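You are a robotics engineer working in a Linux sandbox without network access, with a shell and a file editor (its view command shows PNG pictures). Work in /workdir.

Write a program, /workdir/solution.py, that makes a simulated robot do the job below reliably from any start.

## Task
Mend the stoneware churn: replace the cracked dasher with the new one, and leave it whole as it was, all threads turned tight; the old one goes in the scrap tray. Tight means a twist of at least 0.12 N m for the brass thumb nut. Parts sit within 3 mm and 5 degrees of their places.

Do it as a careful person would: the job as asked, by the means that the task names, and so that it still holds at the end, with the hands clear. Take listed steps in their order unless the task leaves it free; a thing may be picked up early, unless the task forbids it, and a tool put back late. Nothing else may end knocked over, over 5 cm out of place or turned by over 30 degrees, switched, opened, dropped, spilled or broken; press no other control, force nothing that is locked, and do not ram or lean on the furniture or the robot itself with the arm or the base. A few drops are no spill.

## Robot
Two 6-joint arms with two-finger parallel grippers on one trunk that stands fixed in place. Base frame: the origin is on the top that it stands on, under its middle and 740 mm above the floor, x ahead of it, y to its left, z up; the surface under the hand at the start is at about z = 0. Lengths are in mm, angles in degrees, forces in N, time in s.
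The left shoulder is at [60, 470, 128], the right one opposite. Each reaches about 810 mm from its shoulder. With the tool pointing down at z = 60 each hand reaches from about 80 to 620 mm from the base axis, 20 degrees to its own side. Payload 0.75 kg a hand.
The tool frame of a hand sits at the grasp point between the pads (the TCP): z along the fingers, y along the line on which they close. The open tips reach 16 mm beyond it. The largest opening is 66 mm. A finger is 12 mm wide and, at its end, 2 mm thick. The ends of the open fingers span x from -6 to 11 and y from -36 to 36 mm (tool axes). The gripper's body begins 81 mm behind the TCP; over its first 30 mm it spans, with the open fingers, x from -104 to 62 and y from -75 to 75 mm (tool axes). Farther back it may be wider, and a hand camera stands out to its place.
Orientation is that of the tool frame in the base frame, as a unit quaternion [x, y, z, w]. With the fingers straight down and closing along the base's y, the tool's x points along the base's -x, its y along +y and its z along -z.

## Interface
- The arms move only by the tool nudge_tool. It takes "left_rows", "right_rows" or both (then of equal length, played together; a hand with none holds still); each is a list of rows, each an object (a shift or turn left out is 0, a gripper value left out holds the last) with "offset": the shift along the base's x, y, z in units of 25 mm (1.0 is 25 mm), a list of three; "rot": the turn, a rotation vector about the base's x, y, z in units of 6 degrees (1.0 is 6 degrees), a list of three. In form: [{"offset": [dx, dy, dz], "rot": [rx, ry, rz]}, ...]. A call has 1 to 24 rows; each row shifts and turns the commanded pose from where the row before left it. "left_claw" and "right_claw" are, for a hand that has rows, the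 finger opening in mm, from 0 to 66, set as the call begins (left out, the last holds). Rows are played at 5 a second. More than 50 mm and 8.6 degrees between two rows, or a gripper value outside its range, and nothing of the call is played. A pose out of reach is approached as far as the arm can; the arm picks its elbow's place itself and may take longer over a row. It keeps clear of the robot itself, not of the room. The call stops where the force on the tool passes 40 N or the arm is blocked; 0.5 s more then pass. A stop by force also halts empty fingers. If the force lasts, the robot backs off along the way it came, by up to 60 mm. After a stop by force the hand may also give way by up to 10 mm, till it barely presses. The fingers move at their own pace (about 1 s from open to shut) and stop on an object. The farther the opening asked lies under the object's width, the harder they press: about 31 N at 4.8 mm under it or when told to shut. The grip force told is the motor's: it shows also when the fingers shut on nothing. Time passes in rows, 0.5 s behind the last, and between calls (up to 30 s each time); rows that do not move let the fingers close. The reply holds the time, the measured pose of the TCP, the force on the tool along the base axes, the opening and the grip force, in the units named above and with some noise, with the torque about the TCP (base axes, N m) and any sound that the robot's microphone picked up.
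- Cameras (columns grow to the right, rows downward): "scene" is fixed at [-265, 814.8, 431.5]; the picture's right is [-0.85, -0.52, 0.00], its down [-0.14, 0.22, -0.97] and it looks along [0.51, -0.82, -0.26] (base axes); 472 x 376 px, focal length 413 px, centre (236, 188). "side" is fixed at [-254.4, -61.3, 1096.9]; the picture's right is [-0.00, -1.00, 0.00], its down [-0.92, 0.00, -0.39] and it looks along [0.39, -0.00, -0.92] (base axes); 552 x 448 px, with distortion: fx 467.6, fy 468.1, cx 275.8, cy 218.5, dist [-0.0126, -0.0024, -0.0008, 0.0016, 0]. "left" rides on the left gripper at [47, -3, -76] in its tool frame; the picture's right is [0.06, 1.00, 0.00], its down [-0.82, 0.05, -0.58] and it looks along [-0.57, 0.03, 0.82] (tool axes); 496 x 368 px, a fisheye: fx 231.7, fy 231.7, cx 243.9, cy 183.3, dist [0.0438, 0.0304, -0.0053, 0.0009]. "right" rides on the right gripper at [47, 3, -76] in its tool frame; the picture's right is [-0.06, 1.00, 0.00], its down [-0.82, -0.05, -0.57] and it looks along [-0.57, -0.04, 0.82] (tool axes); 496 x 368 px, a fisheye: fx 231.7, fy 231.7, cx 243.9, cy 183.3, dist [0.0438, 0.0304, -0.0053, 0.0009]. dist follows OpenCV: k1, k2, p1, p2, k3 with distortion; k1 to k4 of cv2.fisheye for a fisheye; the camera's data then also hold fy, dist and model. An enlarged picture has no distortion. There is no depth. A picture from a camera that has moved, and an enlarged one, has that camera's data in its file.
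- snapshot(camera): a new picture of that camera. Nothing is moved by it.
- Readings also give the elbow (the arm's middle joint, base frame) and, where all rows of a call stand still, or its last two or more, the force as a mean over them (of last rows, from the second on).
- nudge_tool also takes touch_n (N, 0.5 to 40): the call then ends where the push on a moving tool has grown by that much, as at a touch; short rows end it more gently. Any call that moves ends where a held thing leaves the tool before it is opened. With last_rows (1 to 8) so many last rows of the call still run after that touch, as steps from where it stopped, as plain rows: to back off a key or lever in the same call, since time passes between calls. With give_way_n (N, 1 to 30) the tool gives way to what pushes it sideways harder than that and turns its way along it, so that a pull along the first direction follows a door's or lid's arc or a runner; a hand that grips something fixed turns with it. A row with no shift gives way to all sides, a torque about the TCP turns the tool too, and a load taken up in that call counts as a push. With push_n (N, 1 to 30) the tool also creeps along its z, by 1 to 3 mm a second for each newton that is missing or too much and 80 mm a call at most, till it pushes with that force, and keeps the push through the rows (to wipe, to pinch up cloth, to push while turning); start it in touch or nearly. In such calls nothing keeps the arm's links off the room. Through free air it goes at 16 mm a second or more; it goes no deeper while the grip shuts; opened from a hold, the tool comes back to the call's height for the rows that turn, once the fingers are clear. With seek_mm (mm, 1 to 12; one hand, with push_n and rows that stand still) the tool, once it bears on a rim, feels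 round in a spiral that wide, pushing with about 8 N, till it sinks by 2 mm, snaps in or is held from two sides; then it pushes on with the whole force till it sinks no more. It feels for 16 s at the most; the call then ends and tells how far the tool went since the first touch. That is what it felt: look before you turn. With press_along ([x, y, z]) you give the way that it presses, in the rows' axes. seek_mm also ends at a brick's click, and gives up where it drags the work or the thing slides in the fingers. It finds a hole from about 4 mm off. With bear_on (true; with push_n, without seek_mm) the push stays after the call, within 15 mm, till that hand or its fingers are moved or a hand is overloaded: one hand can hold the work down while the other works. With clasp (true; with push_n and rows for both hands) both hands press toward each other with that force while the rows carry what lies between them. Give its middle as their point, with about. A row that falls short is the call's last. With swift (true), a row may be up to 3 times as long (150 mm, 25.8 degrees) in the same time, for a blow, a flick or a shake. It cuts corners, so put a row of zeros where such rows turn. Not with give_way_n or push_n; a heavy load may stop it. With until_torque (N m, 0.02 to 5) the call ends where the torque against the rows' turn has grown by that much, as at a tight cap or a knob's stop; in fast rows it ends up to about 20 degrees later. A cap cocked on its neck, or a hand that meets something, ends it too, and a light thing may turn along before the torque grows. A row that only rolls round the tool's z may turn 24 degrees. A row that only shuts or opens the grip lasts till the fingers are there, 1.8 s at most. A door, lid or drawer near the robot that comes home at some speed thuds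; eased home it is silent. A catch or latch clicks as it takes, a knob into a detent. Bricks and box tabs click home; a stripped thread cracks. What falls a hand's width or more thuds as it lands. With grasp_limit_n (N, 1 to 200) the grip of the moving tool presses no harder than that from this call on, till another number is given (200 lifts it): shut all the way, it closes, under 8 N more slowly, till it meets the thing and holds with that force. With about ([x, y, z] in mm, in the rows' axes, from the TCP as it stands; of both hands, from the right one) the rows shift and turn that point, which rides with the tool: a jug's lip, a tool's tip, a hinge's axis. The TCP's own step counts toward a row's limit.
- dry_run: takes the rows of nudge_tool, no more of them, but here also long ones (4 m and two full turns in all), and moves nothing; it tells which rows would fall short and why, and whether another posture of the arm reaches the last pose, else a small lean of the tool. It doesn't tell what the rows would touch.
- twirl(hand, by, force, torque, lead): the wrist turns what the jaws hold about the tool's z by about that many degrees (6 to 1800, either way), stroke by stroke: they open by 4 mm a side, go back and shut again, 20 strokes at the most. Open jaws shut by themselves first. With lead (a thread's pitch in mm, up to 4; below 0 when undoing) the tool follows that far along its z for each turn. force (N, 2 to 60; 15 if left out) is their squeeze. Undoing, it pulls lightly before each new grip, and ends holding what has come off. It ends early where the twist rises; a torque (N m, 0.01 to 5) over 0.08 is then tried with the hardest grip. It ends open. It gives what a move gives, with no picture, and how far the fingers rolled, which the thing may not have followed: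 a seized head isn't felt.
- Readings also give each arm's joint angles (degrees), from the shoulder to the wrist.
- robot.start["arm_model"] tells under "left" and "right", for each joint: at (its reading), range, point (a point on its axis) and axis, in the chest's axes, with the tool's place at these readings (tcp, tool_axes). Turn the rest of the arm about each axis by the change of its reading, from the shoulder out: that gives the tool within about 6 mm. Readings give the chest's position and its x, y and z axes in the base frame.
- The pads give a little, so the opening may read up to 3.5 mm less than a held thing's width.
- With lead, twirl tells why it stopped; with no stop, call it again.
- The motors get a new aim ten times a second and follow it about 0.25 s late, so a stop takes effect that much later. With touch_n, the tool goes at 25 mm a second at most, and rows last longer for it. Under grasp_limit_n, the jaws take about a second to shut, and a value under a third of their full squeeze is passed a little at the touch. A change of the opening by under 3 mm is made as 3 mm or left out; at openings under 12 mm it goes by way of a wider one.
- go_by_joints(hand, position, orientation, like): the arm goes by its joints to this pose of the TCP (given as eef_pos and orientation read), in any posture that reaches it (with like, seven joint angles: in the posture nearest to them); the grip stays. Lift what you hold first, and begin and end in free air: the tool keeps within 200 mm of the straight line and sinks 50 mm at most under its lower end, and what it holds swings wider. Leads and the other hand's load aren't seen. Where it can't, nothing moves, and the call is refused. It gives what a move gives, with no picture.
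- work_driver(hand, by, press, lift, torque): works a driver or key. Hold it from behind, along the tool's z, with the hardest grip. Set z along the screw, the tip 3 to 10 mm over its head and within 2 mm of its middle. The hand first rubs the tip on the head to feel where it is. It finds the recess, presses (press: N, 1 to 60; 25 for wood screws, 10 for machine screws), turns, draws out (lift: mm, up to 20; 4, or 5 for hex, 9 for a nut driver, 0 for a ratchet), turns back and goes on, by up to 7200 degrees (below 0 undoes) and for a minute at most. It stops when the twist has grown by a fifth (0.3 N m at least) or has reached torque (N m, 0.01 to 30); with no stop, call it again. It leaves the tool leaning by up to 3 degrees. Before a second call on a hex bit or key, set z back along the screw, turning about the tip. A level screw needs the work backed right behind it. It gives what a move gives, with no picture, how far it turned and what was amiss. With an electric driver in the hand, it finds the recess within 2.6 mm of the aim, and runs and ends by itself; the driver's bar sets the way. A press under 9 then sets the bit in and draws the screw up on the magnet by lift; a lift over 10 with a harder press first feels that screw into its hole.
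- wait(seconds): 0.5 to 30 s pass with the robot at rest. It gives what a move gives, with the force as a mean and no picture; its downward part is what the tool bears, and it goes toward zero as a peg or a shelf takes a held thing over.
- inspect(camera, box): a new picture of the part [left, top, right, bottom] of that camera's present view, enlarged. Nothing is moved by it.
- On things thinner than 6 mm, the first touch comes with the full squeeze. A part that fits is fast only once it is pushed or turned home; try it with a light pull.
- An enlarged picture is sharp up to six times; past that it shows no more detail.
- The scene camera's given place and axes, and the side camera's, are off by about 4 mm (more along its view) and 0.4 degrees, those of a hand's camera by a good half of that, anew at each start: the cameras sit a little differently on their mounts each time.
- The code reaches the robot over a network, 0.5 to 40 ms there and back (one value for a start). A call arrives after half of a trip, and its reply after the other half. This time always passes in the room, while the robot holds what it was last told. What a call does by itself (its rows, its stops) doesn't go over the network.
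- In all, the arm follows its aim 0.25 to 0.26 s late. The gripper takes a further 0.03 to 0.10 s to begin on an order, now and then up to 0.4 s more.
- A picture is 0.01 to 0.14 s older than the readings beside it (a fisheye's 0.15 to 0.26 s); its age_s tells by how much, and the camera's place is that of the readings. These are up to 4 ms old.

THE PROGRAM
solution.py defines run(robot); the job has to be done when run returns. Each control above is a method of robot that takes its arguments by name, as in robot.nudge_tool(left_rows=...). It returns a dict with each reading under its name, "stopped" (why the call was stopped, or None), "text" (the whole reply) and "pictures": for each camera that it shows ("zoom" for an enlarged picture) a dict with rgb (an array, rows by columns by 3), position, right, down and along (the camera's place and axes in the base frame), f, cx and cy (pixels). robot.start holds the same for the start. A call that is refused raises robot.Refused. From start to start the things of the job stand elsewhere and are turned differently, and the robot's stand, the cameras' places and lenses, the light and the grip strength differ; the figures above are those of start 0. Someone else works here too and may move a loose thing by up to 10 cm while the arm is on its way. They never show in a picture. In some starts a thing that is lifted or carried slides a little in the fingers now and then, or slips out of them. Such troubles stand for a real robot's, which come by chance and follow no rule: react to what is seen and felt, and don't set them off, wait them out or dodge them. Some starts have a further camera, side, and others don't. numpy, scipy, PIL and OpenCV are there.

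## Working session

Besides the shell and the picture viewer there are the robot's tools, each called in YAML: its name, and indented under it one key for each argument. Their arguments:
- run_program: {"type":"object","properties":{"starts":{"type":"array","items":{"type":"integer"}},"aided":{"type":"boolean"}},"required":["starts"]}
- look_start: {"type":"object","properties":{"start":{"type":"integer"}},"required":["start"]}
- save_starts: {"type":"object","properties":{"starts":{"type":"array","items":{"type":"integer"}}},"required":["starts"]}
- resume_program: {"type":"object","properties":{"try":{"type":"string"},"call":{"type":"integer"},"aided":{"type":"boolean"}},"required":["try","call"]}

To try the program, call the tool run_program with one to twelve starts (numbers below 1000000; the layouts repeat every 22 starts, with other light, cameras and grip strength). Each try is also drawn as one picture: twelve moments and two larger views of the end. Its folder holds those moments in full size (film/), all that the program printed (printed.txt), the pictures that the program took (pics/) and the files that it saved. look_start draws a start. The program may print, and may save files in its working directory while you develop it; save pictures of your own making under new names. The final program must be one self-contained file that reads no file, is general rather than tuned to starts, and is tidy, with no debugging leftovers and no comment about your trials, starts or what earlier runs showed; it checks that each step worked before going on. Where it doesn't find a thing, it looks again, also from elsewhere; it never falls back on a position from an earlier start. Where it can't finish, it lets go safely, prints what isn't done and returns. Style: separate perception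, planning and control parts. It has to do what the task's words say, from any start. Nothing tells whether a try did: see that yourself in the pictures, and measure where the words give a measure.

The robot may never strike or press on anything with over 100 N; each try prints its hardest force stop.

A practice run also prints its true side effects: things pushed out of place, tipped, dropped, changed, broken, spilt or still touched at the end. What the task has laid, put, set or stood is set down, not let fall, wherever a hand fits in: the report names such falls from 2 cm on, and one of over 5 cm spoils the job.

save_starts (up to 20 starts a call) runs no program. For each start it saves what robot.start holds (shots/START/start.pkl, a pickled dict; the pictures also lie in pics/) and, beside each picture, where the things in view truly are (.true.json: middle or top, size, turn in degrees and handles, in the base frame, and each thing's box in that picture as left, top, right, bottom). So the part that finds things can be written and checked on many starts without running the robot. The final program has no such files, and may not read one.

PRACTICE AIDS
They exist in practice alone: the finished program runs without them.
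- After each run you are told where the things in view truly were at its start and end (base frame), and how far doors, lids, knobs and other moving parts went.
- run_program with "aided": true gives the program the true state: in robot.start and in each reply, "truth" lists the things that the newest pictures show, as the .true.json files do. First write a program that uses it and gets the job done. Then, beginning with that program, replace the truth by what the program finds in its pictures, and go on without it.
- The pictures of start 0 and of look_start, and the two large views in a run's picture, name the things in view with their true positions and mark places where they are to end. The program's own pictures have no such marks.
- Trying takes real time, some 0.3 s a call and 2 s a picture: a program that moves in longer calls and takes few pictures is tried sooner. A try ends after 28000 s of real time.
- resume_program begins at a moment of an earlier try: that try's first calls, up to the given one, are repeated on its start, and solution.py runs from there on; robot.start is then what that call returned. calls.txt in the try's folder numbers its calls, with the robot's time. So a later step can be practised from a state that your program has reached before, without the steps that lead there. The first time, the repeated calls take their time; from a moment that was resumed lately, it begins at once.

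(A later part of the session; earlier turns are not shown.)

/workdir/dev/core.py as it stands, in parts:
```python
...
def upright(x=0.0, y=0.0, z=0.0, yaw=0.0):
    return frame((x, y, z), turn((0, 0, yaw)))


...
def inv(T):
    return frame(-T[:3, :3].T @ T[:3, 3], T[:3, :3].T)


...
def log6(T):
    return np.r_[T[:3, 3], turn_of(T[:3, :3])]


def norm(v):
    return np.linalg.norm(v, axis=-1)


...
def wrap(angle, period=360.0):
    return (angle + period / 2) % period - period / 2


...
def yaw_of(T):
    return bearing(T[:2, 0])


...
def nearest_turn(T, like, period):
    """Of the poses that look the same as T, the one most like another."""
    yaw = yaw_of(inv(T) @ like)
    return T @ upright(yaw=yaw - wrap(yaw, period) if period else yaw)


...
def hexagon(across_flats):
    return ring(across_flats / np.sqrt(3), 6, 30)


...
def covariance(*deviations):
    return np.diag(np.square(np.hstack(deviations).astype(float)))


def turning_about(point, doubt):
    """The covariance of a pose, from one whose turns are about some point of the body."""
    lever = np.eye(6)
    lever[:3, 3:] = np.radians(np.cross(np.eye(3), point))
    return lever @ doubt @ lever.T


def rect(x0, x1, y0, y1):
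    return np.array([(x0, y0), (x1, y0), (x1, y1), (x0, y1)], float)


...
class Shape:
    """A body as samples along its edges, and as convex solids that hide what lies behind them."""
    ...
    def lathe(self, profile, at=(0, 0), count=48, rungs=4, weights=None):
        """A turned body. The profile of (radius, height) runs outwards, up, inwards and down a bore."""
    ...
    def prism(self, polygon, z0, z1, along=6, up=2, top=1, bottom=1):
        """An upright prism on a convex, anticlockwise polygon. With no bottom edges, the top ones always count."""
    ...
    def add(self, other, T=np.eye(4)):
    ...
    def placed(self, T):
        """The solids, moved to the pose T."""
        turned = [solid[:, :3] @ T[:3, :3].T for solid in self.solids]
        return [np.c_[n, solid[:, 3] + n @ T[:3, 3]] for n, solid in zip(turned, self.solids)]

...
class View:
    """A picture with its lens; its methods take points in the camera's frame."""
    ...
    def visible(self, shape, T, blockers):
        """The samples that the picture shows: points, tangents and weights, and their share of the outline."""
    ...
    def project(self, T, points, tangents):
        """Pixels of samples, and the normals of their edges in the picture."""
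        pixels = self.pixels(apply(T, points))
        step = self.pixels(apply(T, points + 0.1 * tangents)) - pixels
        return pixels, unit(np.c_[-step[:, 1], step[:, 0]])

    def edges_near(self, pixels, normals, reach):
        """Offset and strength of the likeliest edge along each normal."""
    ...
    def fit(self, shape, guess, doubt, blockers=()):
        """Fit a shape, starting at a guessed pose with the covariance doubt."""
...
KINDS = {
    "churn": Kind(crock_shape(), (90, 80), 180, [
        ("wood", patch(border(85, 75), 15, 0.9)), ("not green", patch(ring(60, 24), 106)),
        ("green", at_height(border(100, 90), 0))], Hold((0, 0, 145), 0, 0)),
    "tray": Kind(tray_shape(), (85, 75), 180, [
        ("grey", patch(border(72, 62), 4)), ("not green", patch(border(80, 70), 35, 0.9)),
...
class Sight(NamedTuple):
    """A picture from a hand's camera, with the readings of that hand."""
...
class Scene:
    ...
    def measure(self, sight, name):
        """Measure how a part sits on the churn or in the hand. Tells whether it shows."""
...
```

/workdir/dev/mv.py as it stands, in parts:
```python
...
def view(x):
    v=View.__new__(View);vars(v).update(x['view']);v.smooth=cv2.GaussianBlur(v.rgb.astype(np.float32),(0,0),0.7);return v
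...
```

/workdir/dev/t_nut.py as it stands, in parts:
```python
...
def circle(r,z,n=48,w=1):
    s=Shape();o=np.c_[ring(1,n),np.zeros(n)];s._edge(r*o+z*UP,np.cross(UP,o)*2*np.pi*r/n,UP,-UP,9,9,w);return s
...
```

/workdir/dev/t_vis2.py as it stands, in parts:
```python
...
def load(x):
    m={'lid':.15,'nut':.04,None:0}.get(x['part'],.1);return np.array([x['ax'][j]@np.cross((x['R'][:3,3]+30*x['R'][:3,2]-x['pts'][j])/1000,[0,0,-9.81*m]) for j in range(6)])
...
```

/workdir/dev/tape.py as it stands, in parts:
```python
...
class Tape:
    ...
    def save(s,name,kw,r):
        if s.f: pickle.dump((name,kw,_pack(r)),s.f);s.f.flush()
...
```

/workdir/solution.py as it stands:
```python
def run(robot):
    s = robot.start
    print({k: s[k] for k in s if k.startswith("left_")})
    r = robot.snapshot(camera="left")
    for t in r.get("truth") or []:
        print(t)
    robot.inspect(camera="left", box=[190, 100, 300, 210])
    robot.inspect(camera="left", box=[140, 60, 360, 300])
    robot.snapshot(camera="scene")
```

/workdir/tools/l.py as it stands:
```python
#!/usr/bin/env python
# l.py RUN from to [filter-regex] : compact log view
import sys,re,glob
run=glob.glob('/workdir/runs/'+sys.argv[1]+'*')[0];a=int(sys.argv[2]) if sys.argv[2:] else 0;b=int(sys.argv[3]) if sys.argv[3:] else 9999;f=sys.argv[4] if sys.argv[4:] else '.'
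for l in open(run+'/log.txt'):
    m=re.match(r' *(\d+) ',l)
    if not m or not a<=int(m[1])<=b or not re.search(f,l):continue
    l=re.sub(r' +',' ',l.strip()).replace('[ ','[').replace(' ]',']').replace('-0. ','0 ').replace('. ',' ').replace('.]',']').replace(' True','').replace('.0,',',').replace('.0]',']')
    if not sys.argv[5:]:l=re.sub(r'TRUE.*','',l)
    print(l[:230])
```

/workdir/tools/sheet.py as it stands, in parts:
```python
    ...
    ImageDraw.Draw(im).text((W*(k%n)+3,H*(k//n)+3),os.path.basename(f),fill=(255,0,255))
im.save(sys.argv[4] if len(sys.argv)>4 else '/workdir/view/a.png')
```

```bash
cd /workdir/dev; python build.py; cat t_meas.py rec_meas.py rec_states.py t_replay.py; ls meas states | head -40; sed -n 1,400p src/20_shapes.py
```

```text
# all recorded measure() calls, with the present code: as they were, and after a random slip
import pickle,glob,sys,time,collections
from core import *
np.set_printoptions(precision=1,suppress=True,linewidth=220)
class S(Scene):
    def __init__(s,x,G):
        s.x=x;s.riding={x['name']:(x['carrier'],x['mount']@G if x['carrier'] in HANDS else G)};s.G=G;s.o=s.riding[x['name']][1]
    def relative(s,*a):return s.G
    def blockers(s,*a):return s.x['blockers']
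    def result(s):return s.G@inv(s.o)@s.riding[s.x['name']][1]
rng=np.random.default_rng(0);res=collections.defaultdict(list)
for f in sorted(glob.glob('/workdir/dev/meas/02*')):
    for x in pickle.load(open(f,'rb')):
        if x['name']=='stud':continue
        v=View.__new__(View);vars(v).update(x['view']);v.smooth=cv2.GaussianBlur(v.rgb.astype(np.float32),(0,0),0.7)
        k=KINDS[x['name']];T=x['T'];held=x['carrier'] in HANDS;gs=[x['before']]
        if held and x['ok']:
            ax=(inv(T)@inv(x['mount']))[:3,1];P=frame(k.grip*UP)
            gs.append(T@P@frame((*rng.normal(size=2),rng.uniform(0,12 if k.period==90 else 4)),turn(ax*rng.normal()*6))@inv(P)@upright(yaw=rng.normal()*10*bool(k.period)))
        for i,G in enumerate(gs):
            s=S(x,G);t0=time.time();ok=s.measure(Sight('left',0,0,v),x['name']);e=log6(inv(T)@nearest_turn(s.result(),T,k.period))
            good=norm(e[:2])<1 and abs(e[2])<1.5 and norm(e[3:5])<2 and abs(e[5])<2
            res[x['name'][-6:],held,i].append((good and ok,not good and ok,time.time()-t0))
            if not(good and ok) :print(f[-14:-4],x['n'],x['name'],held,i,x['ok'],ok,e)
for k,v in sorted(res.items()):print(k,len(v),np.mean(v,0).round(2).tolist())
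# rec_meas.py RUN: record every measure() of a run: picture, result, blockers
import sys,os,types,pickle,shutil
run=sys.argv[1];d=f'/tmp/rp_{run}';os.makedirs(d,exist_ok=True);os.chdir(d)
m=types.ModuleType('sol');sys.modules['sol']=m;g=m.__dict__
exec(compile(open(f'/workdir/runs/{run}/solution.py').read(),'solution.py','exec'),g)
out=[];f=g['Scene'].measure
def measure(s,sight,name,*a):
    before=s.relative(sight,name);r=f(s,sight,name,*a)
    out.append(dict(n=g['TAPE'].n,name=name,carrier=s.carrier(name),ok=r,before=before,T=s.relative(sight,name),blockers=s.blockers(sight,name),view={k:v for k,v in vars(sight.view).items() if k!='smooth'},mount=s.world.pose(sight.hand+' camera')))
    return r
g['Scene'].measure=measure
g['TAPE']=g['Tape'](None,run,None)
try:g['_run'](g['TAPE'])
except g['TapeEnd']:pass
os.makedirs('/workdir/dev/meas',exist_ok=True);pickle.dump(out,open(f'/workdir/dev/meas/{run}.pkl','wb'));print(run,len(out))
# rec_states.py RUN: replays a run with its own code and keeps the state before every call -> states/RUN.pkl
import sys,os,types,pickle,copy,shutil
run=sys.argv[1];d=f'/tmp/rs_{run}';shutil.rmtree(d,ignore_errors=True);os.makedirs(d);os.chdir(d)
m=types.ModuleType('sol');sys.modules['sol']=m;g=m.__dict__
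exec(compile(open(f'/workdir/runs/{run}/solution.py').read(),'solution.py','exec'),g)
jobs=[];init=g['Job'].__init__
def new(s,*a):init(s,*a);jobs.append(s)
g['Job'].__init__=new;S={};ga=g['Tape'].__getattr__
def get(s,name):
    if jobs:
        sc=jobs[0].scene
        S[s.n]=copy.deepcopy(dict(scene={k:v for k,v in vars(sc).items() if k not in('world','room','table')},world={k:v for k,v in vars(sc.world).items() if k!='links'}))
    return ga(s,name)
g['Tape'].__getattr__=get
g['TAPE']=g['Tape'](None,run,None)
try:g['_run'](g['TAPE'])
except g['TapeEnd']:pass
sc=jobs[0].scene;S['maps']=dict(room=sc.room,table=sc.table)
pickle.dump(S,open(f'/workdir/dev/states/{run}.pkl','wb'))
# does the present build make the same calls as a recorded run, up to call n?
import sys,os,types,shutil
run,n=sys.argv[1],int(sys.argv[2]);d=f'/tmp/tr_{run}';shutil.rmtree(d,ignore_errors=True);os.makedirs(d);os.chdir(d)
m=types.ModuleType('sol');sys.modules['sol']=m;g=m.__dict__
exec(compile(open('/workdir/solution.py').read(),'solution.py','exec'),g)
g['TAPE']=g['Tape'](None,run,n)
try:g['_run'](g['TAPE'])
except g['TapeEnd']:pass
print(run,'reached',g['TAPE'].n,open('log.txt').read().strip().split('\n')[-1][:150])
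meas:
017_start0.pkl
019_start2.pkl
019_start4.pkl
020_start2.pkl
020_start4.pkl
021_start15.pkl
021_start5.pkl
022_start31.pkl
022_start37.pkl

states:
021_start15.pkl
021_start5.pkl
022_start31.pkl
022_start37.pkl
023_start23.pkl
023_start26.pkl
024_start24.pkl
024_start27.pkl
025_start42.pkl
025_start49.pkl
026_start32.pkl
026_start33.pkl
026_start35.pkl
026_start45.pkl
027_start47.pkl
070_start22.pkl
070_start38.pkl
070_start39.pkl
070_start40.pkl
070_start41.pkl
070_start43.pkl
070_start46.pkl
070_start48.pkl
070_start53.pkl
070_start56.pkl
070_start58.pkl
070_start59.pkl
071_start66.pkl
# ============================================================================
# Perception: shapes, and fitting them to the edges in a picture
# ============================================================================

class Shape:
    """A body as samples along its edges, and as convex solids that hide what lies behind them."""

    def __init__(self, rough=1.0):
        self.rough = rough              # by how many pixels its edges may miss its outline
        self.edges = np.zeros((0, 15))  # point, step to the next, normals and widths of the two faces, weight
        self.tubes = np.zeros((0, 6))   # point on an upright axis, radius, step to the next, side
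        self.solids = []                # half-spaces: normal, offset

    def _edge(self, points, tangent, normal_a, normal_b, width_a, width_b, weight):
        columns = (points, tangent, normal_a, normal_b, [width_a, width_b, weight])
        self.edges = np.vstack([self.edges, np.hstack([np.broadcast_to(c, points.shape) for c in columns])])

    def lathe(self, profile, at=(0, 0), count=48, rungs=4, weights=None):
        """A turned body. The profile of (radius, height) runs outwards, up, inwards and down a bore."""
        profile = np.array(profile, float)
        out, middle = np.c_[ring(1, count, 180 / count), np.zeros(count)], np.r_[at, 0.0]
        steps = np.diff(profile, axis=0)
        normals = [(step[1] * out - step[0] * UP) / norm(step) for step in steps]
        for i, weight in enumerate(weights or [1] * (len(profile) - 2)):
            if weight:
                points = middle + profile[i + 1, 0] * out + profile[i + 1, 1] * UP
                step = np.cross(UP, out) * 2 * np.pi * profile[i + 1, 0] / count
                self._edge(points, step, normals[i], normals[i + 1], *norm(steps[i:i + 2]), weight)
        for (r0, z0), (r1, z1) in zip(profile, profile[1:]):
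            if z1 <= z0:
                continue
            if abs(r1 - r0) < 0.2 * (z1 - z0):
                for k in (np.arange(rungs) + 0.5) / max(rungs, 1):
                    rung = [*at, z0 + k * (z1 - z0), r0 + k * (r1 - r0), (z1 - z0) / rungs]
                    self.tubes = np.vstack([self.tubes, rung + [1], rung + [-1]])
            faces = unit(np.c_[ring(z1 - z0, 24), np.full(24, r0 - r1)])
            feet = middle + np.c_[ring(0.99 * r0, 24), np.full(24, z0)]
            self.solids.append(np.vstack([np.c_[faces, (faces * feet).sum(1)], [0, 0, 1, z1], [0, 0, -1, -z0]]))
        return self

    def prism(self, polygon, z0, z1, along=6, up=2, top=1, bottom=1):
        """An upright prism on a convex, anticlockwise polygon. With no bottom edges, the top ones always count."""
        corners = np.c_[polygon, np.zeros(len(polygon))]
        sides = np.roll(corners, -1, 0) - corners
        lengths, normals = norm(sides), unit(np.cross(sides, UP))
        counts = zip(np.broadcast_to(along, len(corners)), np.broadcast_to(up, len(corners)))
        for i, (n, m) in enumerate(counts):
            for z, sign, weight in ((z1, 1, top), (z0, -1, bottom)):
                if weight and n:
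                    points = corners[i] + spread(n) * sides[i] + z * UP
                    self._edge(points, sides[i] / n, normals[i], sign * UP, z1 - z0 if bottom else 999, lengths[i - 1], weight)
            if m:
                points = corners[i] + (z0 + spread(m) * (z1 - z0)) * UP
                self._edge(points, UP * (z1 - z0) / m, normals[i - 1], normals[i], lengths[i - 1], lengths[i], 1)
        self.solids.append(np.vstack([np.c_[normals, (normals * corners).sum(1)], [0, 0, 1, z1], [0, 0, -1, -z0]]))
        return self

    def hole(self, polygon, z, along=3):
        """The rim of a hole in a level face."""
        corners = np.c_[polygon, np.full(len(polygon), z)]
        for corner, side in zip(corners, np.roll(corners, -1, 0) - corners):
            self._edge(corner + spread(along) * side, side / along, UP, unit(np.cross(UP, side)), 6, 12, 1)
        return self

    def wedge(self, near, far, around=(0,) * 4, lengthwise=(0,) * 4):
        """A convex body between two quadrilaterals, sampled round the near one and along its length."""
        near, far = np.array(near, float), np.array(far, float)
        middle = np.vstack([near, far]).mean(0)

        def plane(p, q, r):
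            normal = unit(np.cross(q - p, r - p))
            normal *= np.sign(normal @ (p - middle))
            return np.r_[normal, normal @ p]

        sides = [plane(near[i], near[(i + 1) % 4], far[i]) for i in range(4)]
        cap = plane(*near[:3])
        for i in range(4):
            for end, face, n in ((near[(i + 1) % 4], cap, around[i]), (far[i], sides[i - 1], lengthwise[i])):
                if n:
                    self._edge(near[i] + spread(n) * (end - near[i]), (end - near[i]) / n, face[:3], sides[i][:3], 0, 0, 1)
        self.solids.append(np.array(sides + [cap, plane(*far[:3])]))
        return self

    def add(self, other, T=np.eye(4)):
        edges, tubes = other.edges.copy(), other.tubes.copy()
        edges[:, :3], tubes[:, :3] = apply(T, edges[:, :3]), apply(T, tubes[:, :3])
        for k in (3, 6, 9):
            edges[:, k:k + 3] = edges[:, k:k + 3] @ T[:3, :3].T
        self.edges, self.tubes = np.vstack([self.edges, edges]), np.vstack([self.tubes, tubes])
        self.solids += other.placed(T)
        return self

    def placed(self, T):
        """The solids, moved to the pose T."""
        turned = [solid[:, :3] @ T[:3, :3].T for solid in self.solids]
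        return [np.c_[n, solid[:, 3] + n @ T[:3, 3]] for n, solid in zip(turned, self.solids)]

    def outline(self, eye, focal):
        """All samples as seen from the eye: points, tangents and weights (0 where no edge shows)."""
        e, u = self.edges, self.tubes
        ray = eye - e[:, :3]
        a, b = (unit(ray) * e[:, 6:9]).sum(1), (unit(ray) * e[:, 9:12]).sum(1)
        crease = np.minimum(a * e[:, 12], b * e[:, 13]) * focal / norm(ray) > 3
        away = eye[:2] - u[:, :2]
        angle = np.arctan2(away[:, 1], away[:, 0]) + u[:, 5] * np.arccos(np.minimum(u[:, 3] / (norm(away) + 1e-6), 1))
        grazed = u[:, :3] + u[:, 3:4] * np.c_[np.cos(angle), np.sin(angle), np.zeros(len(u))]
        return (np.vstack([e[:, :3], grazed]), np.vstack([e[:, 3:6], u[:, 4:5] * UP]),
                np.r_[e[:, 14] * ((a * b < 0) + 0.5 * crease), norm(away) > 1.3 * u[:, 3]])


def depth_outside(points, solids):
    """For each point, at least how far it lies outside all the solids."""
    planes, first = stacked(solids)
    return np.maximum.reduceat(planes[:, :3] @ points.T - planes[:, 3:], first).min(0)


def stacked(solids):
    return np.vstack(solids), np.cumsum([0] + [len(solid) for solid in solids[:-1]])


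def spread(count):
    return ((np.arange(count) + 0.5) / count)[:, None]


def hidden(points, eye, solids, grow=0.0):
    """Which points have one of the solids between them and the eye."""
    if not solids:
        return np.zeros(len(points), bool)
    planes, first = stacked(solids)
    near = np.float32(planes[:, 3] + grow - planes[:, :3] @ eye)[:, None]
    far = np.float32(planes[:, 3:] + grow - planes[:, :3] @ points.T)
    share = far / (far - near + 1e-9)
    enter = np.maximum.reduceat(np.where(far < 0, np.where(near < 0, 2, share), 0), first)
    leave = np.minimum.reduceat(np.where(near < 0, share, 1), first)
    return (enter < leave).any(0)


class Fit(NamedTuple):
    pose: np.ndarray
    doubt: np.ndarray   # covariance of the pose
    match: float        # share of the visible outline that lies on edges
    seen: float         # share of the outline that is visible

    @property
    def merit(self):
        """For comparing poses that hide more or less of a thing."""
        return self.match * np.sqrt(self.seen)

    @property
    def good(self):
        """Enough to confirm a thing where it is expected; the less of it shows, the better that has to match."""
        return self.match > 0.66 + 0.8 * max(0.25 - self.seen, 0) and self.seen > 0.08

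    @property
    def sure(self):
        """Enough to tell a thing that was searched for."""
        return self.match > 0.71


class View:
    """A picture with its lens; its methods take points in the camera's frame."""

    def __init__(self, picture):
        self.rgb = np.asarray(picture["rgb"])
        self.size = np.array(self.rgb.shape[1::-1])
        axes = np.array([picture["right"], picture["down"], picture["along"]], float).T
        self.pose = frame(picture["position"], Rotation.from_matrix(axes).as_matrix())
        self.focal = np.array([picture["f"], picture.get("fy", picture["f"])], float)
        self.centre = np.array([picture["cx"], picture["cy"]], float) - 0.5
        self.fisheye, self.dist = picture.get("model") == "fisheye", picture.get("dist")
        self.smooth = cv2.GaussianBlur(self.rgb.astype(np.float32), (0, 0), 0.7)

    def pixels(self, points):
        if self.fisheye:
            r = norm(points[..., :2]) + 1e-9
            angle = np.minimum(np.arctan2(r, points[..., 2]), 1.6)
            flat = points[..., :2] * (angle * np.polyval([*self.dist[::-1], 1], angle ** 2) / r)[..., None]
        else:
            flat = points[..., :2] / np.maximum(points[..., 2:], 1e-3)
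            if self.dist is not None:
                flat = flat * np.polyval([*self.dist[1::-1], 1], np.minimum(norm(flat) ** 2, 2))[..., None]
        return flat * self.focal + self.centre

    def inside(self, pixels, margin=0):
        return ((pixels >= margin) & (pixels <= self.size - 1 - margin)).all(-1)

    def showing(self, shape, T):
        """The samples that the shape itself doesn't hide: points, tangents and weights."""
        eye = inv(T)[:3, 3]
        points, tangents, weights = shape.outline(eye, self.focal[0])
        keep = np.flatnonzero(weights)
        keep = keep[~hidden(points[keep], eye, shape.solids, -0.15)]
        return points[keep], tangents[keep], weights[keep]

    def visible(self, shape, T, blockers):
        """The samples that the picture shows: points, tangents and weights, and their share of the outline."""
        points, tangents, weights = self.showing(shape, T)
        ahead = apply(T, points)
        pixels = self.pixels(ahead)
        weights = weights * np.minimum(norm(self.pixels(apply(T, points + tangents)) - pixels) / 4, 1)
        keep = np.flatnonzero(self.inside(pixels, 3) & (ahead[:, 2] > 5))
        keep = keep[~hidden(ahead[keep], np.zeros(3), blockers)]
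        return points[keep], tangents[keep], weights[keep], weights[keep].sum() / (weights.sum() + 1e-9)

    def project(self, T, points, tangents):
        """Pixels of samples, and the normals of their edges in the picture."""
        pixels = self.pixels(apply(T, points))
        step = self.pixels(apply(T, points + 0.1 * tangents)) - pixels
        return pixels, unit(np.c_[-step[:, 1], step[:, 0]])

    def edges_near(self, pixels, normals, reach):
        """Offset and strength of the likeliest edge along each normal."""
        offsets = np.arange(-reach - 1, reach + 1.01, 0.5)
        lines = pixels[:, None] + offsets[None, :, None] * normals[:, None]
        across = (normals[:, ::-1] * [1, -1])[:, None]
        profile = sum(cv2.remap(self.smooth, (lines + k * across).astype(np.float32), None, cv2.INTER_LINEAR,
                                borderMode=cv2.BORDER_REPLICATE) for k in (-1.5, 0, 1.5)) / 3
        slope, offsets = norm(profile[:, 2:] - profile[:, :-2]), offsets[1:-1]
        peak = (slope[:, 1:-1] >= slope[:, :-2]) & (slope[:, 1:-1] > slope[:, 2:])
        score = peak * np.sqrt(slope[:, 1:-1]) * np.exp(-0.5 * (offsets[1:-1] / (0.7 * reach)) ** 2)
        best, rows = score.argmax(1) + 1, np.arange(len(pixels))
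        a, b, c = (slope[rows, best + k] for k in (-1, 0, 1))
        found = score.max(1) > 0
        return found * (offsets[best] + 0.25 * (a - c) / np.minimum(a - 2 * b + c, -1e-6)), found * b

    def table_colours(self):
        """The shares of red and blue, against green, in the pixels that look like the table."""
        hue, saturation, value = cv2.split(cv2.cvtColor(self.smooth / 255, cv2.COLOR_RGB2HSV))
        pixels = self.smooth[(55 < hue) & (hue < 170) & (saturation > 0.2) & (value > 0.15)]
        return pixels / pixels[:, 1:2]

    def colours(self, balance):
        """For each kind of colour, a picture that is 1 where it shows, -1 where not, and 0 where it is black."""
        hue, saturation, value = cv2.split(cv2.cvtColor(np.float32(self.smooth * balance / 255), cv2.COLOR_RGB2HSV))
        green = (68 < hue) & (hue < 150) & (saturation > 0.25)
        masks = {"green": green, "not green": ~green, "grey": saturation <= 0.25,
                 "wood": (12 < hue) & (hue < 62) & (saturation > 0.33),
                 "brass": (24 < hue) & (hue < 62) & (saturation > 0.88),
                 "red": (np.abs(wrap(hue)) < 16) & (saturation > 0.5)}
        return {name: np.float32((2 * mask - 1) * (value > 0.1)) for name, mask in masks.items()}

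    def best_shift(self, pixels, normals, weights, reach):
        """The shift of a whole outline that brings most of it onto edges."""
        steps = np.linspace(-reach, reach, 2 * min(int(reach), 14) + 1)
        shifts = np.stack(np.meshgrid(steps, steps), -1).reshape(-1, 1, 2)
        sides = [cv2.remap(self.smooth, np.float32(pixels + shifts + k * normals), None, cv2.INTER_LINEAR,
                           borderMode=cv2.BORDER_REPLICATE) for k in (-1, 1)]
        scores = np.sqrt(np.minimum(norm(sides[0] - sides[1]), 80)) @ weights
        return shifts[(scores * (1 - 0.15 * norm(shifts[:, 0]) / reach)).argmax(), 0]

    def fit(self, shape, guess, doubt, blockers=()):
        """Fit a shape, starting at a guessed pose with the covariance doubt."""
        def slopes(T, points, normals):
            moved = self.pixels(np.array([apply(T @ step, points) for step in SMALL_STEPS]))
            return ((moved - self.pixels(apply(T, points))) * normals).sum(2).T / SMALL_STEP

        T, prior = guess, np.linalg.inv(doubt)
        points, tangents, weights, seen = self.visible(shape, T, blockers)
        if weights.sum() < 6:
            return Fit(guess, doubt, 0.0, 0.0)
        pixels, normals = self.project(T, points, tangents)
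        J = slopes(T, points, normals)
        reach = np.clip(2 + 2.5 * np.sqrt(((J @ doubt) * J).sum(1).mean()), 4, 42)
        offsets = normals @ self.best_shift(pixels, normals, weights, reach)
        T = T @ exp6(np.linalg.solve(J.T @ J + prior, J.T @ offsets))
        for stage, reach in enumerate(np.maximum(reach * np.array([0.3, 0.2, 0.1, 0.05, 0, 0]), [3, 3, 2, 2, 2, 2])):
            if stage % 3 == 0:
                points, tangents, weights, seen = self.visible(shape, T, blockers)
                if weights.sum() < 6:
                    return Fit(guess, doubt, 0.0, 0.0)
            pixels, normals = self.project(T, points, tangents)
            J = slopes(T, points, normals)
            offsets, strength = self.edges_near(pixels, normals, round(reach))
            targets = pixels + offsets[:, None] * normals
            for k in range(4):
                miss = ((self.pixels(apply(T, points)) - targets) * normals).sum(1)
                tolerance = max(0.5, reach / (2 + 1.5 * k))
                trust = weights * np.clip((strength - 3) / 12, 0, 1) / (1 + (miss / tolerance) ** 2) ** 1.5
                information = (J.T * trust) @ J + prior
                T = T @ exp6(-np.linalg.solve(information, (J.T * trust) @ miss + prior @ log6(inv(guess) @ T)))
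        matched = (np.abs(miss) < shape.rough) & (strength > 5)
        return Fit(T, np.linalg.inv(information), weights @ matched / weights.sum(), seen)

    def fit_in_depth(self, shape, guess, doubt, blockers):
        """Fit a shape; after a middling match also start nearer and farther, as one rim may be taken for another."""
        fit = self.fit(shape, guess, doubt, blockers)
        if fit.match > 0.85:
            return fit
        ray = unit(shape.edges[:, :3].mean(0) - inv(guess)[:3, 3])
        step = ray * min(np.sqrt(ray @ doubt[:3, :3] @ ray), 3)
        others = [self.fit(shape, guess @ frame(k * step), doubt, blockers) for k in (-4, -2, 2, 4)]
        other = max(others, key=lambda other: other.match)
        return other if other.match > fit.match + 0.04 else fit


SMALL_STEP = 0.01
SMALL_STEPS = [exp6(SMALL_STEP * step) for step in np.eye(6)]
```

```bash
cd /workdir; for r in runs/071* runs/076* runs/078*; do echo $r $(grep -E "# measure new dasher" $r/log.txt | grep -E "off <\[ *-?[0-9.]+ +-?[0-9.]+ +(29|30|31)" | sed -E 's/^ *([0-9]+) .*new dasher (True|False) m ([0-9.]+) s ([0-9.]+).* d \[.* (-?[0-9.]+) *\] off.*/\1:\2:m\3:s\4:d\5/'); done
```

```text
runs/071_start60 260:True:m0.72:s0.97:d0.2 311:True:m0.88:s0.91:d0.1 360:True:m0.75:s0.62:d-0.4
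runs/071_start61 379:True:m0.74:s0.97:d-13.4 398:True:m0.78:s0.91:d0.3 442:True:m0.75:s0.66:d0.
runs/071_start62 229:True:m0.82:s0.90:d-1.3 250:True:m0.85:s0.88:d0.3 297:True:m0.71:s0.70:d-1.
runs/071_start63 285:True:m0.68:s0.97:d0.1 304:True:m0.81:s0.91:d0.1 351:True:m0.81:s0.90:d-0.3 394:True:m0.86:s0.88:d-5.9 450:True:m0.87:s0.71:d-2.4
runs/071_start64 231:True:m0.81:s0.89:d0.1 280:True:m0.85:s0.90:d0.1 326:True:m0.77:s0.87:d-0.6
runs/071_start65 231:True:m0.82:s0.84:d0.7 253:True:m0.87:s0.90:d0.3 295:True:m0.78:s0.89:d-0.4 326:True:m0.70:s0.91:d3.9 357:True:m0.81:s0.91:d-0. 398:True:m0.78:s0.57:d-0.7
runs/071_start66 292:True:m0.73:s0.96:d9.4 312:True:m0.79:s0.91:d0.5
runs/071_start67 353:True:m0.69:s0.81:d-40.3 372:True:m0.72:s0.86:d0.1 416:True:m0.77:s0.71:d-0.2
runs/071_start68 226:True:m0.84:s0.88:d0.1 248:True:m0.85:s0.91:d-0.4 318:False:m0.58:s0.65:d0.
runs/071_start69 232:True:m0.83:s0.82:d-0.7 288:True:m0.91:s0.89:d-0.3 314:True:m0.84:s0.89:d5.9 355:True:m0.69:s0.68:d-0.7
runs/071_start70 232:True:m0.69:s0.90:d0.1 251:True:m0.84:s0.85:d-0. 293:True:m0.96:s0.24:d0.8 358:True:m0.68:s0.76:d8.1
runs/071_start71 238:True:m0.83:s0.85:d-2.6 259:True:m0.82:s0.90:d-0.2 305:False:m1.00:s0.11:d0.
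runs/076_start72 287:True:m0.66:s0.96:d-11.2 307:True:m0.77:s0.91:d0.1 359:True:m0.84:s0.87:d-0.5
runs/076_start73 290:True:m0.69:s0.91:d-0.3 310:True:m0.84:s0.87:d0.1 353:True:m0.64:s0.58:d-0.4
runs/076_start74 257:True:m0.73:s0.96:d-6.8 276:True:m0.79:s0.88:d0.2 328:True:m0.84:s0.73:d1.1
runs/076_start75 247:True:m0.84:s0.85:d-0.1 267:True:m0.80:s0.89:d-0. 321:True:m0.72:s0.72:d-1.8
runs/076_start76 252:True:m0.87:s0.90:d1.8 273:True:m0.83:s0.90:d0.2 331:True:m0.71:s0.73:d-0.1
runs/076_start77 290:True:m0.71:s0.93:d1.2 310:True:m0.84:s0.85:d-0.3 355:True:m0.81:s0.71:d0.3
runs/076_start78 255:True:m0.83:s0.89:d-0. 275:True:m0.84:s0.90:d-0.1 326:True:m0.67:s0.66:d2.2
runs/076_start79 292:False:m0.61:s0.89:d0. 299:True:m0.68:s0.91:d-0.7 318:True:m0.82:s0.89:d-0.1 382:True:m0.69:s0.68:d-5.1
runs/076_start80 291:True:m0.64:s0.93:d-0.1 310:True:m0.85:s0.88:d-0.8 366:True:m0.76:s0.85:d-6.
runs/076_start81 255:True:m0.65:s0.89:d0. 274:True:m0.82:s0.89:d0.2 319:True:m0.82:s0.63:d-1.
runs/076_start82 315:True:m0.67:s0.96:d-1.2 336:True:m0.77:s0.90:d0. 384:True:m0.79:s0.78:d-0.6
runs/076_start83 294:True:m0.70:s0.89:d9.9 314:True:m0.86:s0.88:d0.1 361:True:m0.80:s0.63:d0.2
runs/078_start90 231:True:m0.80:s0.86:d-0.3 252:True:m0.83:s0.88:d-0.2 314:False:m0.61:s0.65:d0.
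```

```bash
cd /workdir/dev; export OMP_NUM_THREADS=1 OPENBLAS_NUM_THREADS=1; time python rec_meas.py 078_start90; (ls ../runs | grep -E '^(076|071)' | xargs -P2 -n1 python rec_meas.py > /tmp/rec_meas.log 2>&1 &) 
```

```text
The churn is mended.
078_start90 56
real	0m47.485s
user	0m45.911s
sys	0m2.225s
```

```bash
cd /workdir/dev; export OMP_NUM_THREADS=1 OPENBLAS_NUM_THREADS=1; cat > t_hex0.py <<'E'
import pickle,glob,sys
from core import *
from PIL import Image
def draw(view,shape,T,blockers):
    im=view.rgb.copy()
    P,tg,w,_=view.visible(shape,T,blockers)
    uv,n=view.project(T,P,tg);off,st=view.edges_near(uv,n,2)
    for q,o,s,ww in zip(uv,off,st,w):
        cv2.circle(im,tuple(np.round(q*8).astype(int)),int(8+16*ww),(0,255,255) if abs(o)<1 and s>5 else (255,0,255),-1,cv2.LINE_AA,3)
    return im
ims=[]
for f in sorted(glob.glob('meas/07*')):
    for x in pickle.load(open(f,'rb')):
        if x['name']=='new dasher' and x['carrier']=='churn':
            v=View.__new__(View);vars(v).update(x['view']);v.smooth=cv2.GaussianBlur(v.rgb.astype(np.float32),(0,0),0.7)
            im=draw(v,KINDS['new dasher'].top,x['T'],x['blockers']);cv2.putText(im,'%s %d'%(f[5:-4],x['n']),(5,20),0,.6,(255,255,0),2);ims.append(im)
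ims=ims[int(sys.argv[1]):int(sys.argv[2])]
S=Image.new('RGB',(4*400,400*((len(ims)+3)//4)))
for k,im in enumerate(ims):
    p=Image.fromarray(im);p.thumbnail((400,400));S.paste(p,(400*(k%4),400*(k//4)))
S.save('/workdir/view/a.png')
E
sleep 200; cat /tmp/rec_meas.log; python t_hex0.py 0 12
```

```text
The churn is mended.
071_start61 60
Setback: the hand was stopped.
The churn is mended.
071_start60 60
The churn is mended.
071_start62 58
Setback: the lid didn't go down to its seat.
The churn is mended.
071_start63 70
Setback: the hand was stopped.
The churn is mended.
071_start64 56
Setback: the lid didn't go down to its seat.
Setback: the lid didn't go down to its seat.
Setback: the lid didn't go down to its seat.
The churn is mended.
071_start65 67
```

View /workdir/view/a.png

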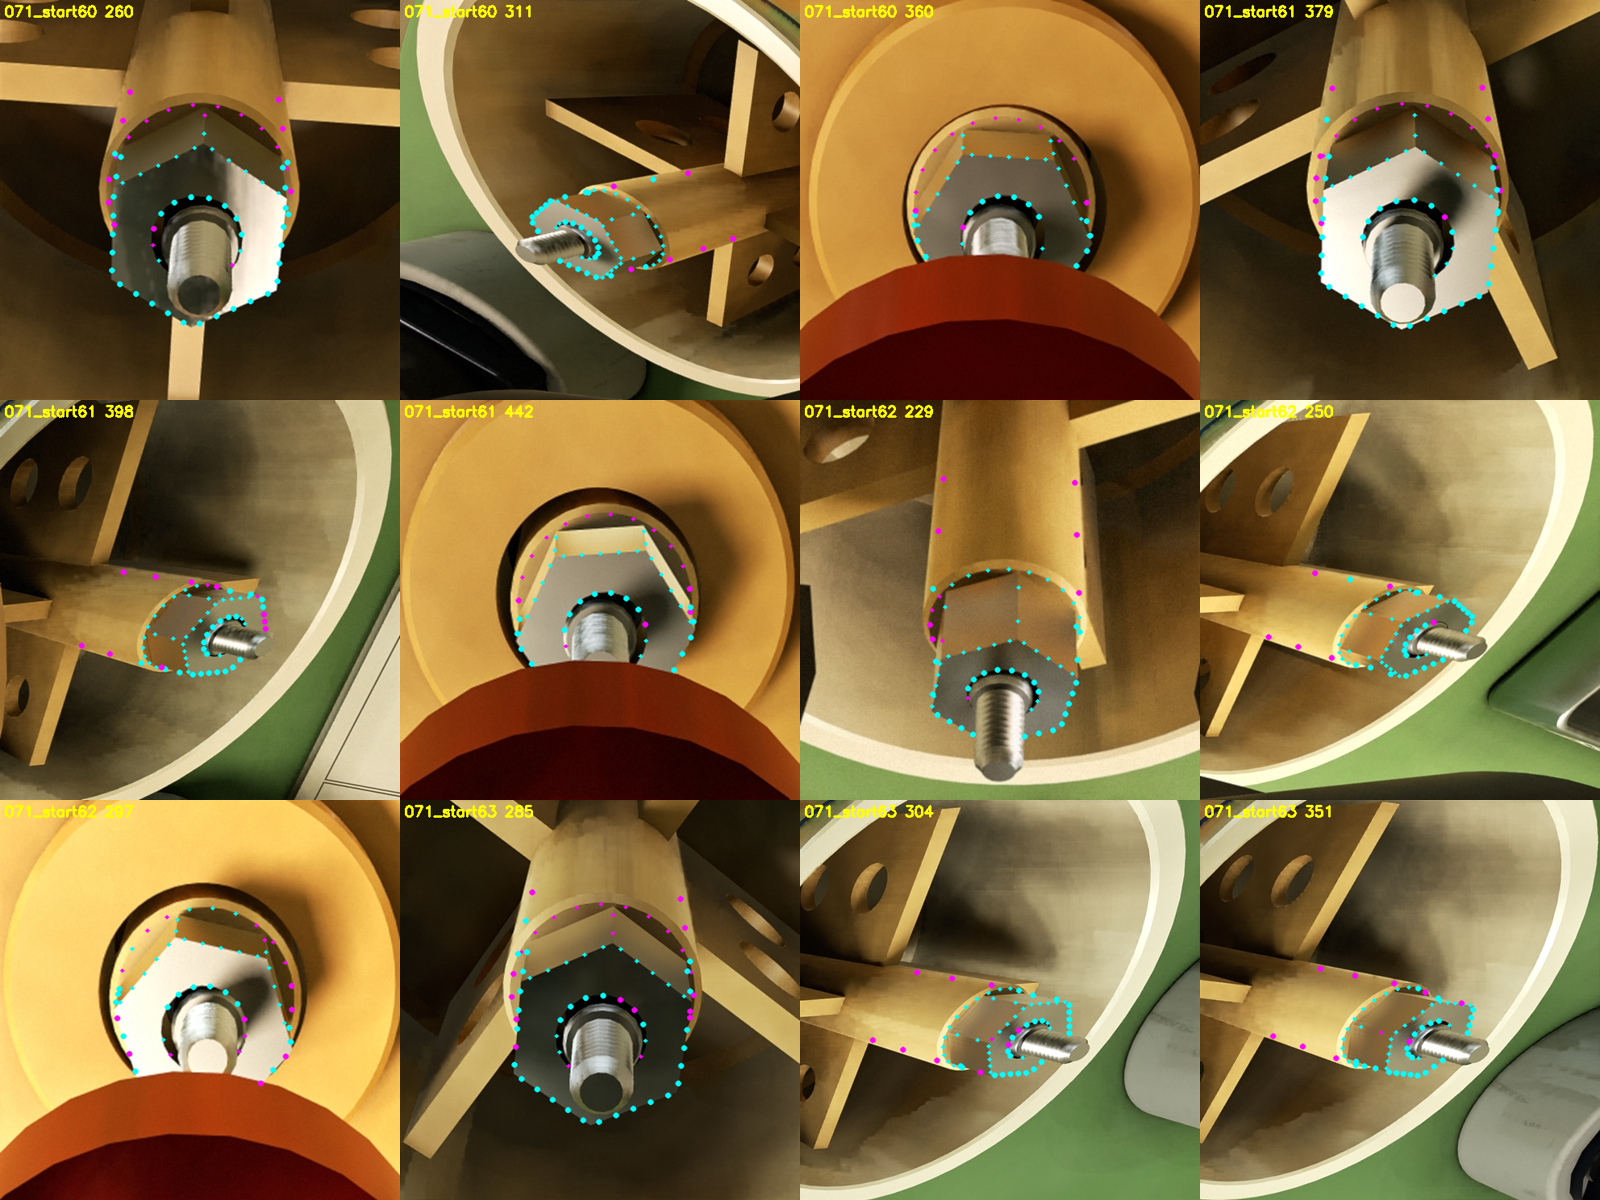

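```bash
cd /workdir/dev; export OMP_NUM_THREADS=1 OPENBLAS_NUM_THREADS=1; cat > t_hex1.py <<'E'
import pickle,glob,sys
from core import *
X=[]
for f in sorted(glob.glob('meas/07*')):
    for x in pickle.load(open(f,'rb')):
        if x['name']=='new dasher' and x['carrier']=='churn' and x['ok']:
            v=View.__new__(View);vars(v).update(x['view']);v.smooth=cv2.GaussianBlur(v.rgb.astype(np.float32),(0,0),0.7);x['v']=v;X.append(x)
hexa=Shape().prism(hexagon(17), 99, 111, along=5, bottom=0).lathe([(9, 111), (4.5, 111), (4.5, 100)], count=16)
for x in X:
    f=x['v'].fit(hexa,x['T'],covariance(1.2,1.2,.4,.3,.3,5),x['blockers']);x['H']=f.pose;x['m']=f.match
print(len(X),np.round(sorted(x['m'] for x in X),2))
def score(shape):
    out=[]
    for x in X:
        v=x['v'];P,tg,w,_=v.visible(shape,x['H'],x['blockers']+hexa.placed(x['H']))
        if len(P)<3:continue
        uv,n=v.project(x['H'],P,tg);off,st=v.edges_near(uv,n,2);out.append(w@((abs(off)<1)&(st>5))/w.sum())
    return np.mean(out)
for r in np.arange(9.5,11.6,.25):
    print('tube',r,round(score(Shape().lathe([(0,70),(r,70),(r,97)],count=24,rungs=4,weights=[0])),2),' rim',[round(score(Shape().lathe([(0,62),(r,62),(r,z),(8,z)],count=24,rungs=0,weights=[0,1])),2) for z in (97,97.5,98,98.5,99,99.5,100)])
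E
python t_hex1.py | sed 's/np.float64//g'; tail -3 /tmp/rec_meas.log
```

```text
25 [0.8  0.81 0.83 0.86 0.86 0.87 0.87 0.88 0.91 0.91 0.92 0.92 0.93 0.93
 0.94 0.94 0.94 0.95 0.95 0.96 0.96 0.97 0.97 0.97 0.99]
tube 9.5 0.04  rim [(0.18), (0.18), (0.27), (0.3), (0.15), (0.29), (0.29)]
tube 9.75 0.13  rim [(0.3), (0.17), (0.17), (0.38), (0.11), (0.23), (0.27)]
tube 10.0 0.19  rim [(0.38), (0.28), (0.28), (0.45), (0.55), (0.28), (0.34)]
tube 10.25 0.2  rim [(0.36), (0.42), (0.27), (0.3), (0.48), (0.51), (0.41)]
tube 10.5 0.32  rim [(0.24), (0.35), (0.19), (0.06), (0.09), (0.38), (0.31)]
tube 10.75 0.24  rim [(0.22), (0.25), (0.32), (0.2), (0.28), (0.33), (0.35)]
tube 11.0 0.93  rim [(0.31), (0.42), (0.74), (0.79), (0.3), (0.19), (0.29)]
tube 11.25 0.26  rim [(0.28), (0.27), (0.2), (0.34), (0.21), (0.18), (0.22)]
tube 11.5 0.02  rim [(0.21), (0.18), (0.12), (0.14), (0.27), (0.14), (0.13)]
Setback: the lid didn't go down to its seat.
The churn is mended.
071_start65 67
```

```bash
cd /workdir/dev; export OMP_NUM_THREADS=1 OPENBLAS_NUM_THREADS=1; sleep 240; grep -c start /tmp/rec_meas.log; ps aux | grep rec_meas | head -4 | cut -c1-150; cat > t_hex2.py <<'E'
import pickle,glob,sys,collections,time
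import core
from core import *
X=[]
for f in sorted(glob.glob('meas/07*')):
    for x in pickle.load(open(f,'rb')):
        if x['name']=='new dasher' and x['carrier']=='churn':
            v=View.__new__(View);vars(v).update(x['view']);v.smooth=cv2.GaussianBlur(v.rgb.astype(np.float32),(0,0),0.7);x['v']=v;x['id']=f[5:-4]+':%d'%x['n'];X.append(x)
def hexa(s):return s.prism(hexagon(17), 99, 111, along=5, bottom=0).lathe([(9, 111), (4.5, 111), (4.5, 100)], count=16)
V={'old':KINDS['new dasher'].top,'hex':hexa(Shape()),
 'r11':hexa(Shape().lathe([(0,62),(11,62),(11,98.2),(8,99)],count=24,rungs=3,weights=[0,1])),
 'r11half':hexa(Shape().lathe([(0,62),(11,62),(11,98.2),(8,99)],count=24,rungs=2,weights=[0,.5]))}
class S(Scene):
    def __init__(s,x,G):
        s.x=x;s.G=G;s.o=upright(z=30);s.riding={x['name']:('churn',s.o)};s.loose=set();s.standing=[];s.fallen=set()
    def relative(s,*a):return s.G
    def blockers(s,*a):return s.x['blockers']
    def result(s):return s.G@inv(s.o)@s.riding[s.x['name']][1]
for x in X:
    f=max((x['v'].fit(V['r11'],x['T']@upright(yaw=y),covariance(1.2,1.2,.4,.3,.3,5),x['blockers']) for y in range(-30,30,5)),key=lambda f:f.match)
    x['H']=f.pose;x['m']=f.match;x['s']=f.seen
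    d=wrap(yaw_of(inv(x['T'])@f.pose),60)
    if abs(d)>1.5 or f.match<.8:print(x['id'],x['ok'],'%.2f %.2f %.1f'%(f.match,f.seen,d))
print(len(X))
for k in sys.argv[1:]:
    KINDS['new dasher'].top=V[k];rng=np.random.default_rng(0);r=collections.Counter();t0=time.time()
    for x in X:
        for yaw in (0,-9,15,-21,28):
            s=S(x,x['H']@upright(*rng.normal(size=2)*.7,rng.normal()*.3,yaw));ok=s.measure(Sight('left',0,0,x['v']),x['name'])
            e=log6(inv(x['H'])@nearest_turn(s.result(),x['H'],60));good=norm(e[:2])<.7 and abs(e[5])<1.5
            r[('good' if good else 'wrong') if ok else 'none']+=1
            if k!='old' and not(ok and good):print('  ',k,x['id'],yaw,ok,e.round(1),'%.2f'%x['s'])
    print(k,dict(r),'%.0fs'%(time.time()-t0))
E
python t_hex2.py old hex r11
```

```text
11
agent    15453  0.0  0.0   3528  2412 ?        S    02:45   0:00 xargs -P2 -n1 python rec_meas.py
agent    15540  0.0  0.0   4320  2692 ?        S    02:53   0:00 grep rec_meas
071_start67:416 True 0.78 0.66 0.1
071_start68:318 False 0.69 0.46 0.7
078_start90:314 False 0.79 0.65 -2.1
43
old {'good': 198, 'wrong': 13, 'none': 4} 33s
   hex 071_start65:253 28 True [-0.2  0.7 -0.4  0.1  0.   0.8] 0.90
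   hex 071_start70:251 15 True [ 0.5  0.5 -0.3  0.1 -0.1  0.1] 0.86
   hex 071_start71:305 0 False [-0.6 -0.6  0.1  0.   0.   0. ] 0.12
   hex 071_start71:305 -9 False [-0.7  0.5 -0.5 -0.   0.  -9. ] 0.12
   hex 071_start71:305 15 False [-0.4  0.  -0.4  0.  -0.  15. ] 0.12
   hex 071_start71:305 -21 False [  0.5  -0.   -0.3  -0.    0.  -21. ] 0.12
   hex 071_start71:305 28 False [-1.1 -1.1  0.  -0.  -0.  28. ] 0.12
   hex 078_start90:252 0 True [-0.4 -0.6 -0.4 -0.1  0.   0.2] 0.88
hex {'good': 207, 'wrong': 3, 'none': 5} 15s
   r11 071_start71:305 -21 True [-0.2 -1.1 -0.3  0.1 -0.1 28.8] 0.12
   r11 071_start71:305 28 True [ -0.1  -1.5  -0.1  -0.    0.1 -29.1] 0.12
   r11 078_start90:252 0 True [-0.5 -0.6 -0.4 -0.1  0.1  0.1] 0.88
r11 {'good': 212, 'wrong': 3} 19s
```

```bash
cd /workdir/dev; export OMP_NUM_THREADS=1 OPENBLAS_NUM_THREADS=1; cat > t_hex3.py <<'E'
import pickle,glob,sys,collections,time
from core import *
X=[]
for f in sorted(glob.glob('meas/07*')):
    for x in pickle.load(open(f,'rb')):
        if 'dasher' in x['name'] and x['carrier']!='churn' and x['ok']:
            v=View.__new__(View);vars(v).update(x['view']);v.smooth=cv2.GaussianBlur(v.rgb.astype(np.float32),(0,0),0.7);x['v']=v;x['id']=f[5:-4]+':%d'%x['n'];X.append(x)
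def dasher(r,z):
    s=(Shape().lathe([(0, 0), (r, 0), (r, 62)], rungs=5, weights=[0]).lathe([(0, 62), (r, 62), (r, z), (8, 99)], count=24, rungs=3, weights=[0, 1])
            .prism(hexagon(17), 99, 111, along=5, bottom=0).lathe([(9, 111), (4.5, 111), (4.5, 100)], count=16))
    for k in range(4):
        s.add(Shape().prism(rect(r, 50, -2.5, 2.5), 0, 60, along=[6, 1, 6, 0], up=[0, 6, 6, 0]), upright(yaw=90 * k))
    return s
for r,z in ((10,99),(11,98.2),(11,99)):
    sh=dasher(r,z);R=collections.defaultdict(list)
    for x in X:
        f=x['v'].fit(sh,x['T'],turning_about(np.array([0,0,86.]),covariance(1.5,1.5,2,3,3,5)),x['blockers']);R[x['name']].append(np.r_[f.match,np.abs(log6(inv(x['T'])@f.pose))])
    for k,v in R.items():print(r,z,k,len(v),'match min %.2f'%np.min(v,0)[0],np.mean(v,0).round(2),np.max(v,0).round(1)[1:])
E
python t_hex3.py; cd ..; for r in 076_start72 076_start73 076_start74 076_start75 076_start76 076_start77; do python tools/l.py $r 0 999 ' grip ' | grep -E 'op (1|2[0-3])' | sed 's/.*op/op/' | tr '\n' ' '; echo; done; grep -n "hold.width\|\.width" dev/src/*.py
```

```text
10 99 old dasher 44 match min 0.73 [0.88 0.   0.   0.01 0.01 0.01 0.  ] [0.  0.  0.1 0.1 0.  0. ]
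10 99 new dasher 41 match min 0.71 [0.92 0.   0.   0.   0.   0.   0.  ] [0. 0. 0. 0. 0. 0.]
11 98.2 old dasher 44 match min 0.80 [0.91 0.01 0.01 0.02 0.01 0.01 0.01] [0.1 0.1 0.1 0.1 0.  0. ]
11 98.2 new dasher 41 match min 0.82 [0.94 0.01 0.02 0.02 0.02 0.02 0.01] [0.1 0.1 0.1 0.1 0.1 0. ]
11 99 old dasher 44 match min 0.79 [0.89 0.01 0.01 0.01 0.01 0.01 0.01] [0.1 0.1 0.1 0.1 0.  0. ]
11 99 new dasher 41 match min 0.82 [0.92 0.01 0.02 0.01 0.02 0.02 0.01] [0.  0.1 0.  0.1 0.1 0. ]
op 19.6 op 19.6 op 20.3 op 20.6 
op 20.8 op 19.7 op 20.8 op 21.1 
op 21.0 op 20.5 op 20.2 
op 20.6 op 20.2 
op 21.1 op 19.6 
op 19.6 op 21.0 op 19.9 op 21.0 
dev/src/60_control.py:19:        self.width = 0.0   # of what the fingers were last shut on
dev/src/60_control.py:69:        return self.shut and -4.5 < self.opening - self.width < 3
dev/src/60_control.py:77:        orders, self.width = line(self.order, self.at_ease), hold.width
dev/src/70_job.py:219:            on_side = upright(*apply(left_at, kind.middle)[:2], kind.hold.width / 2, bearing(left_at[:3, 2]))
```

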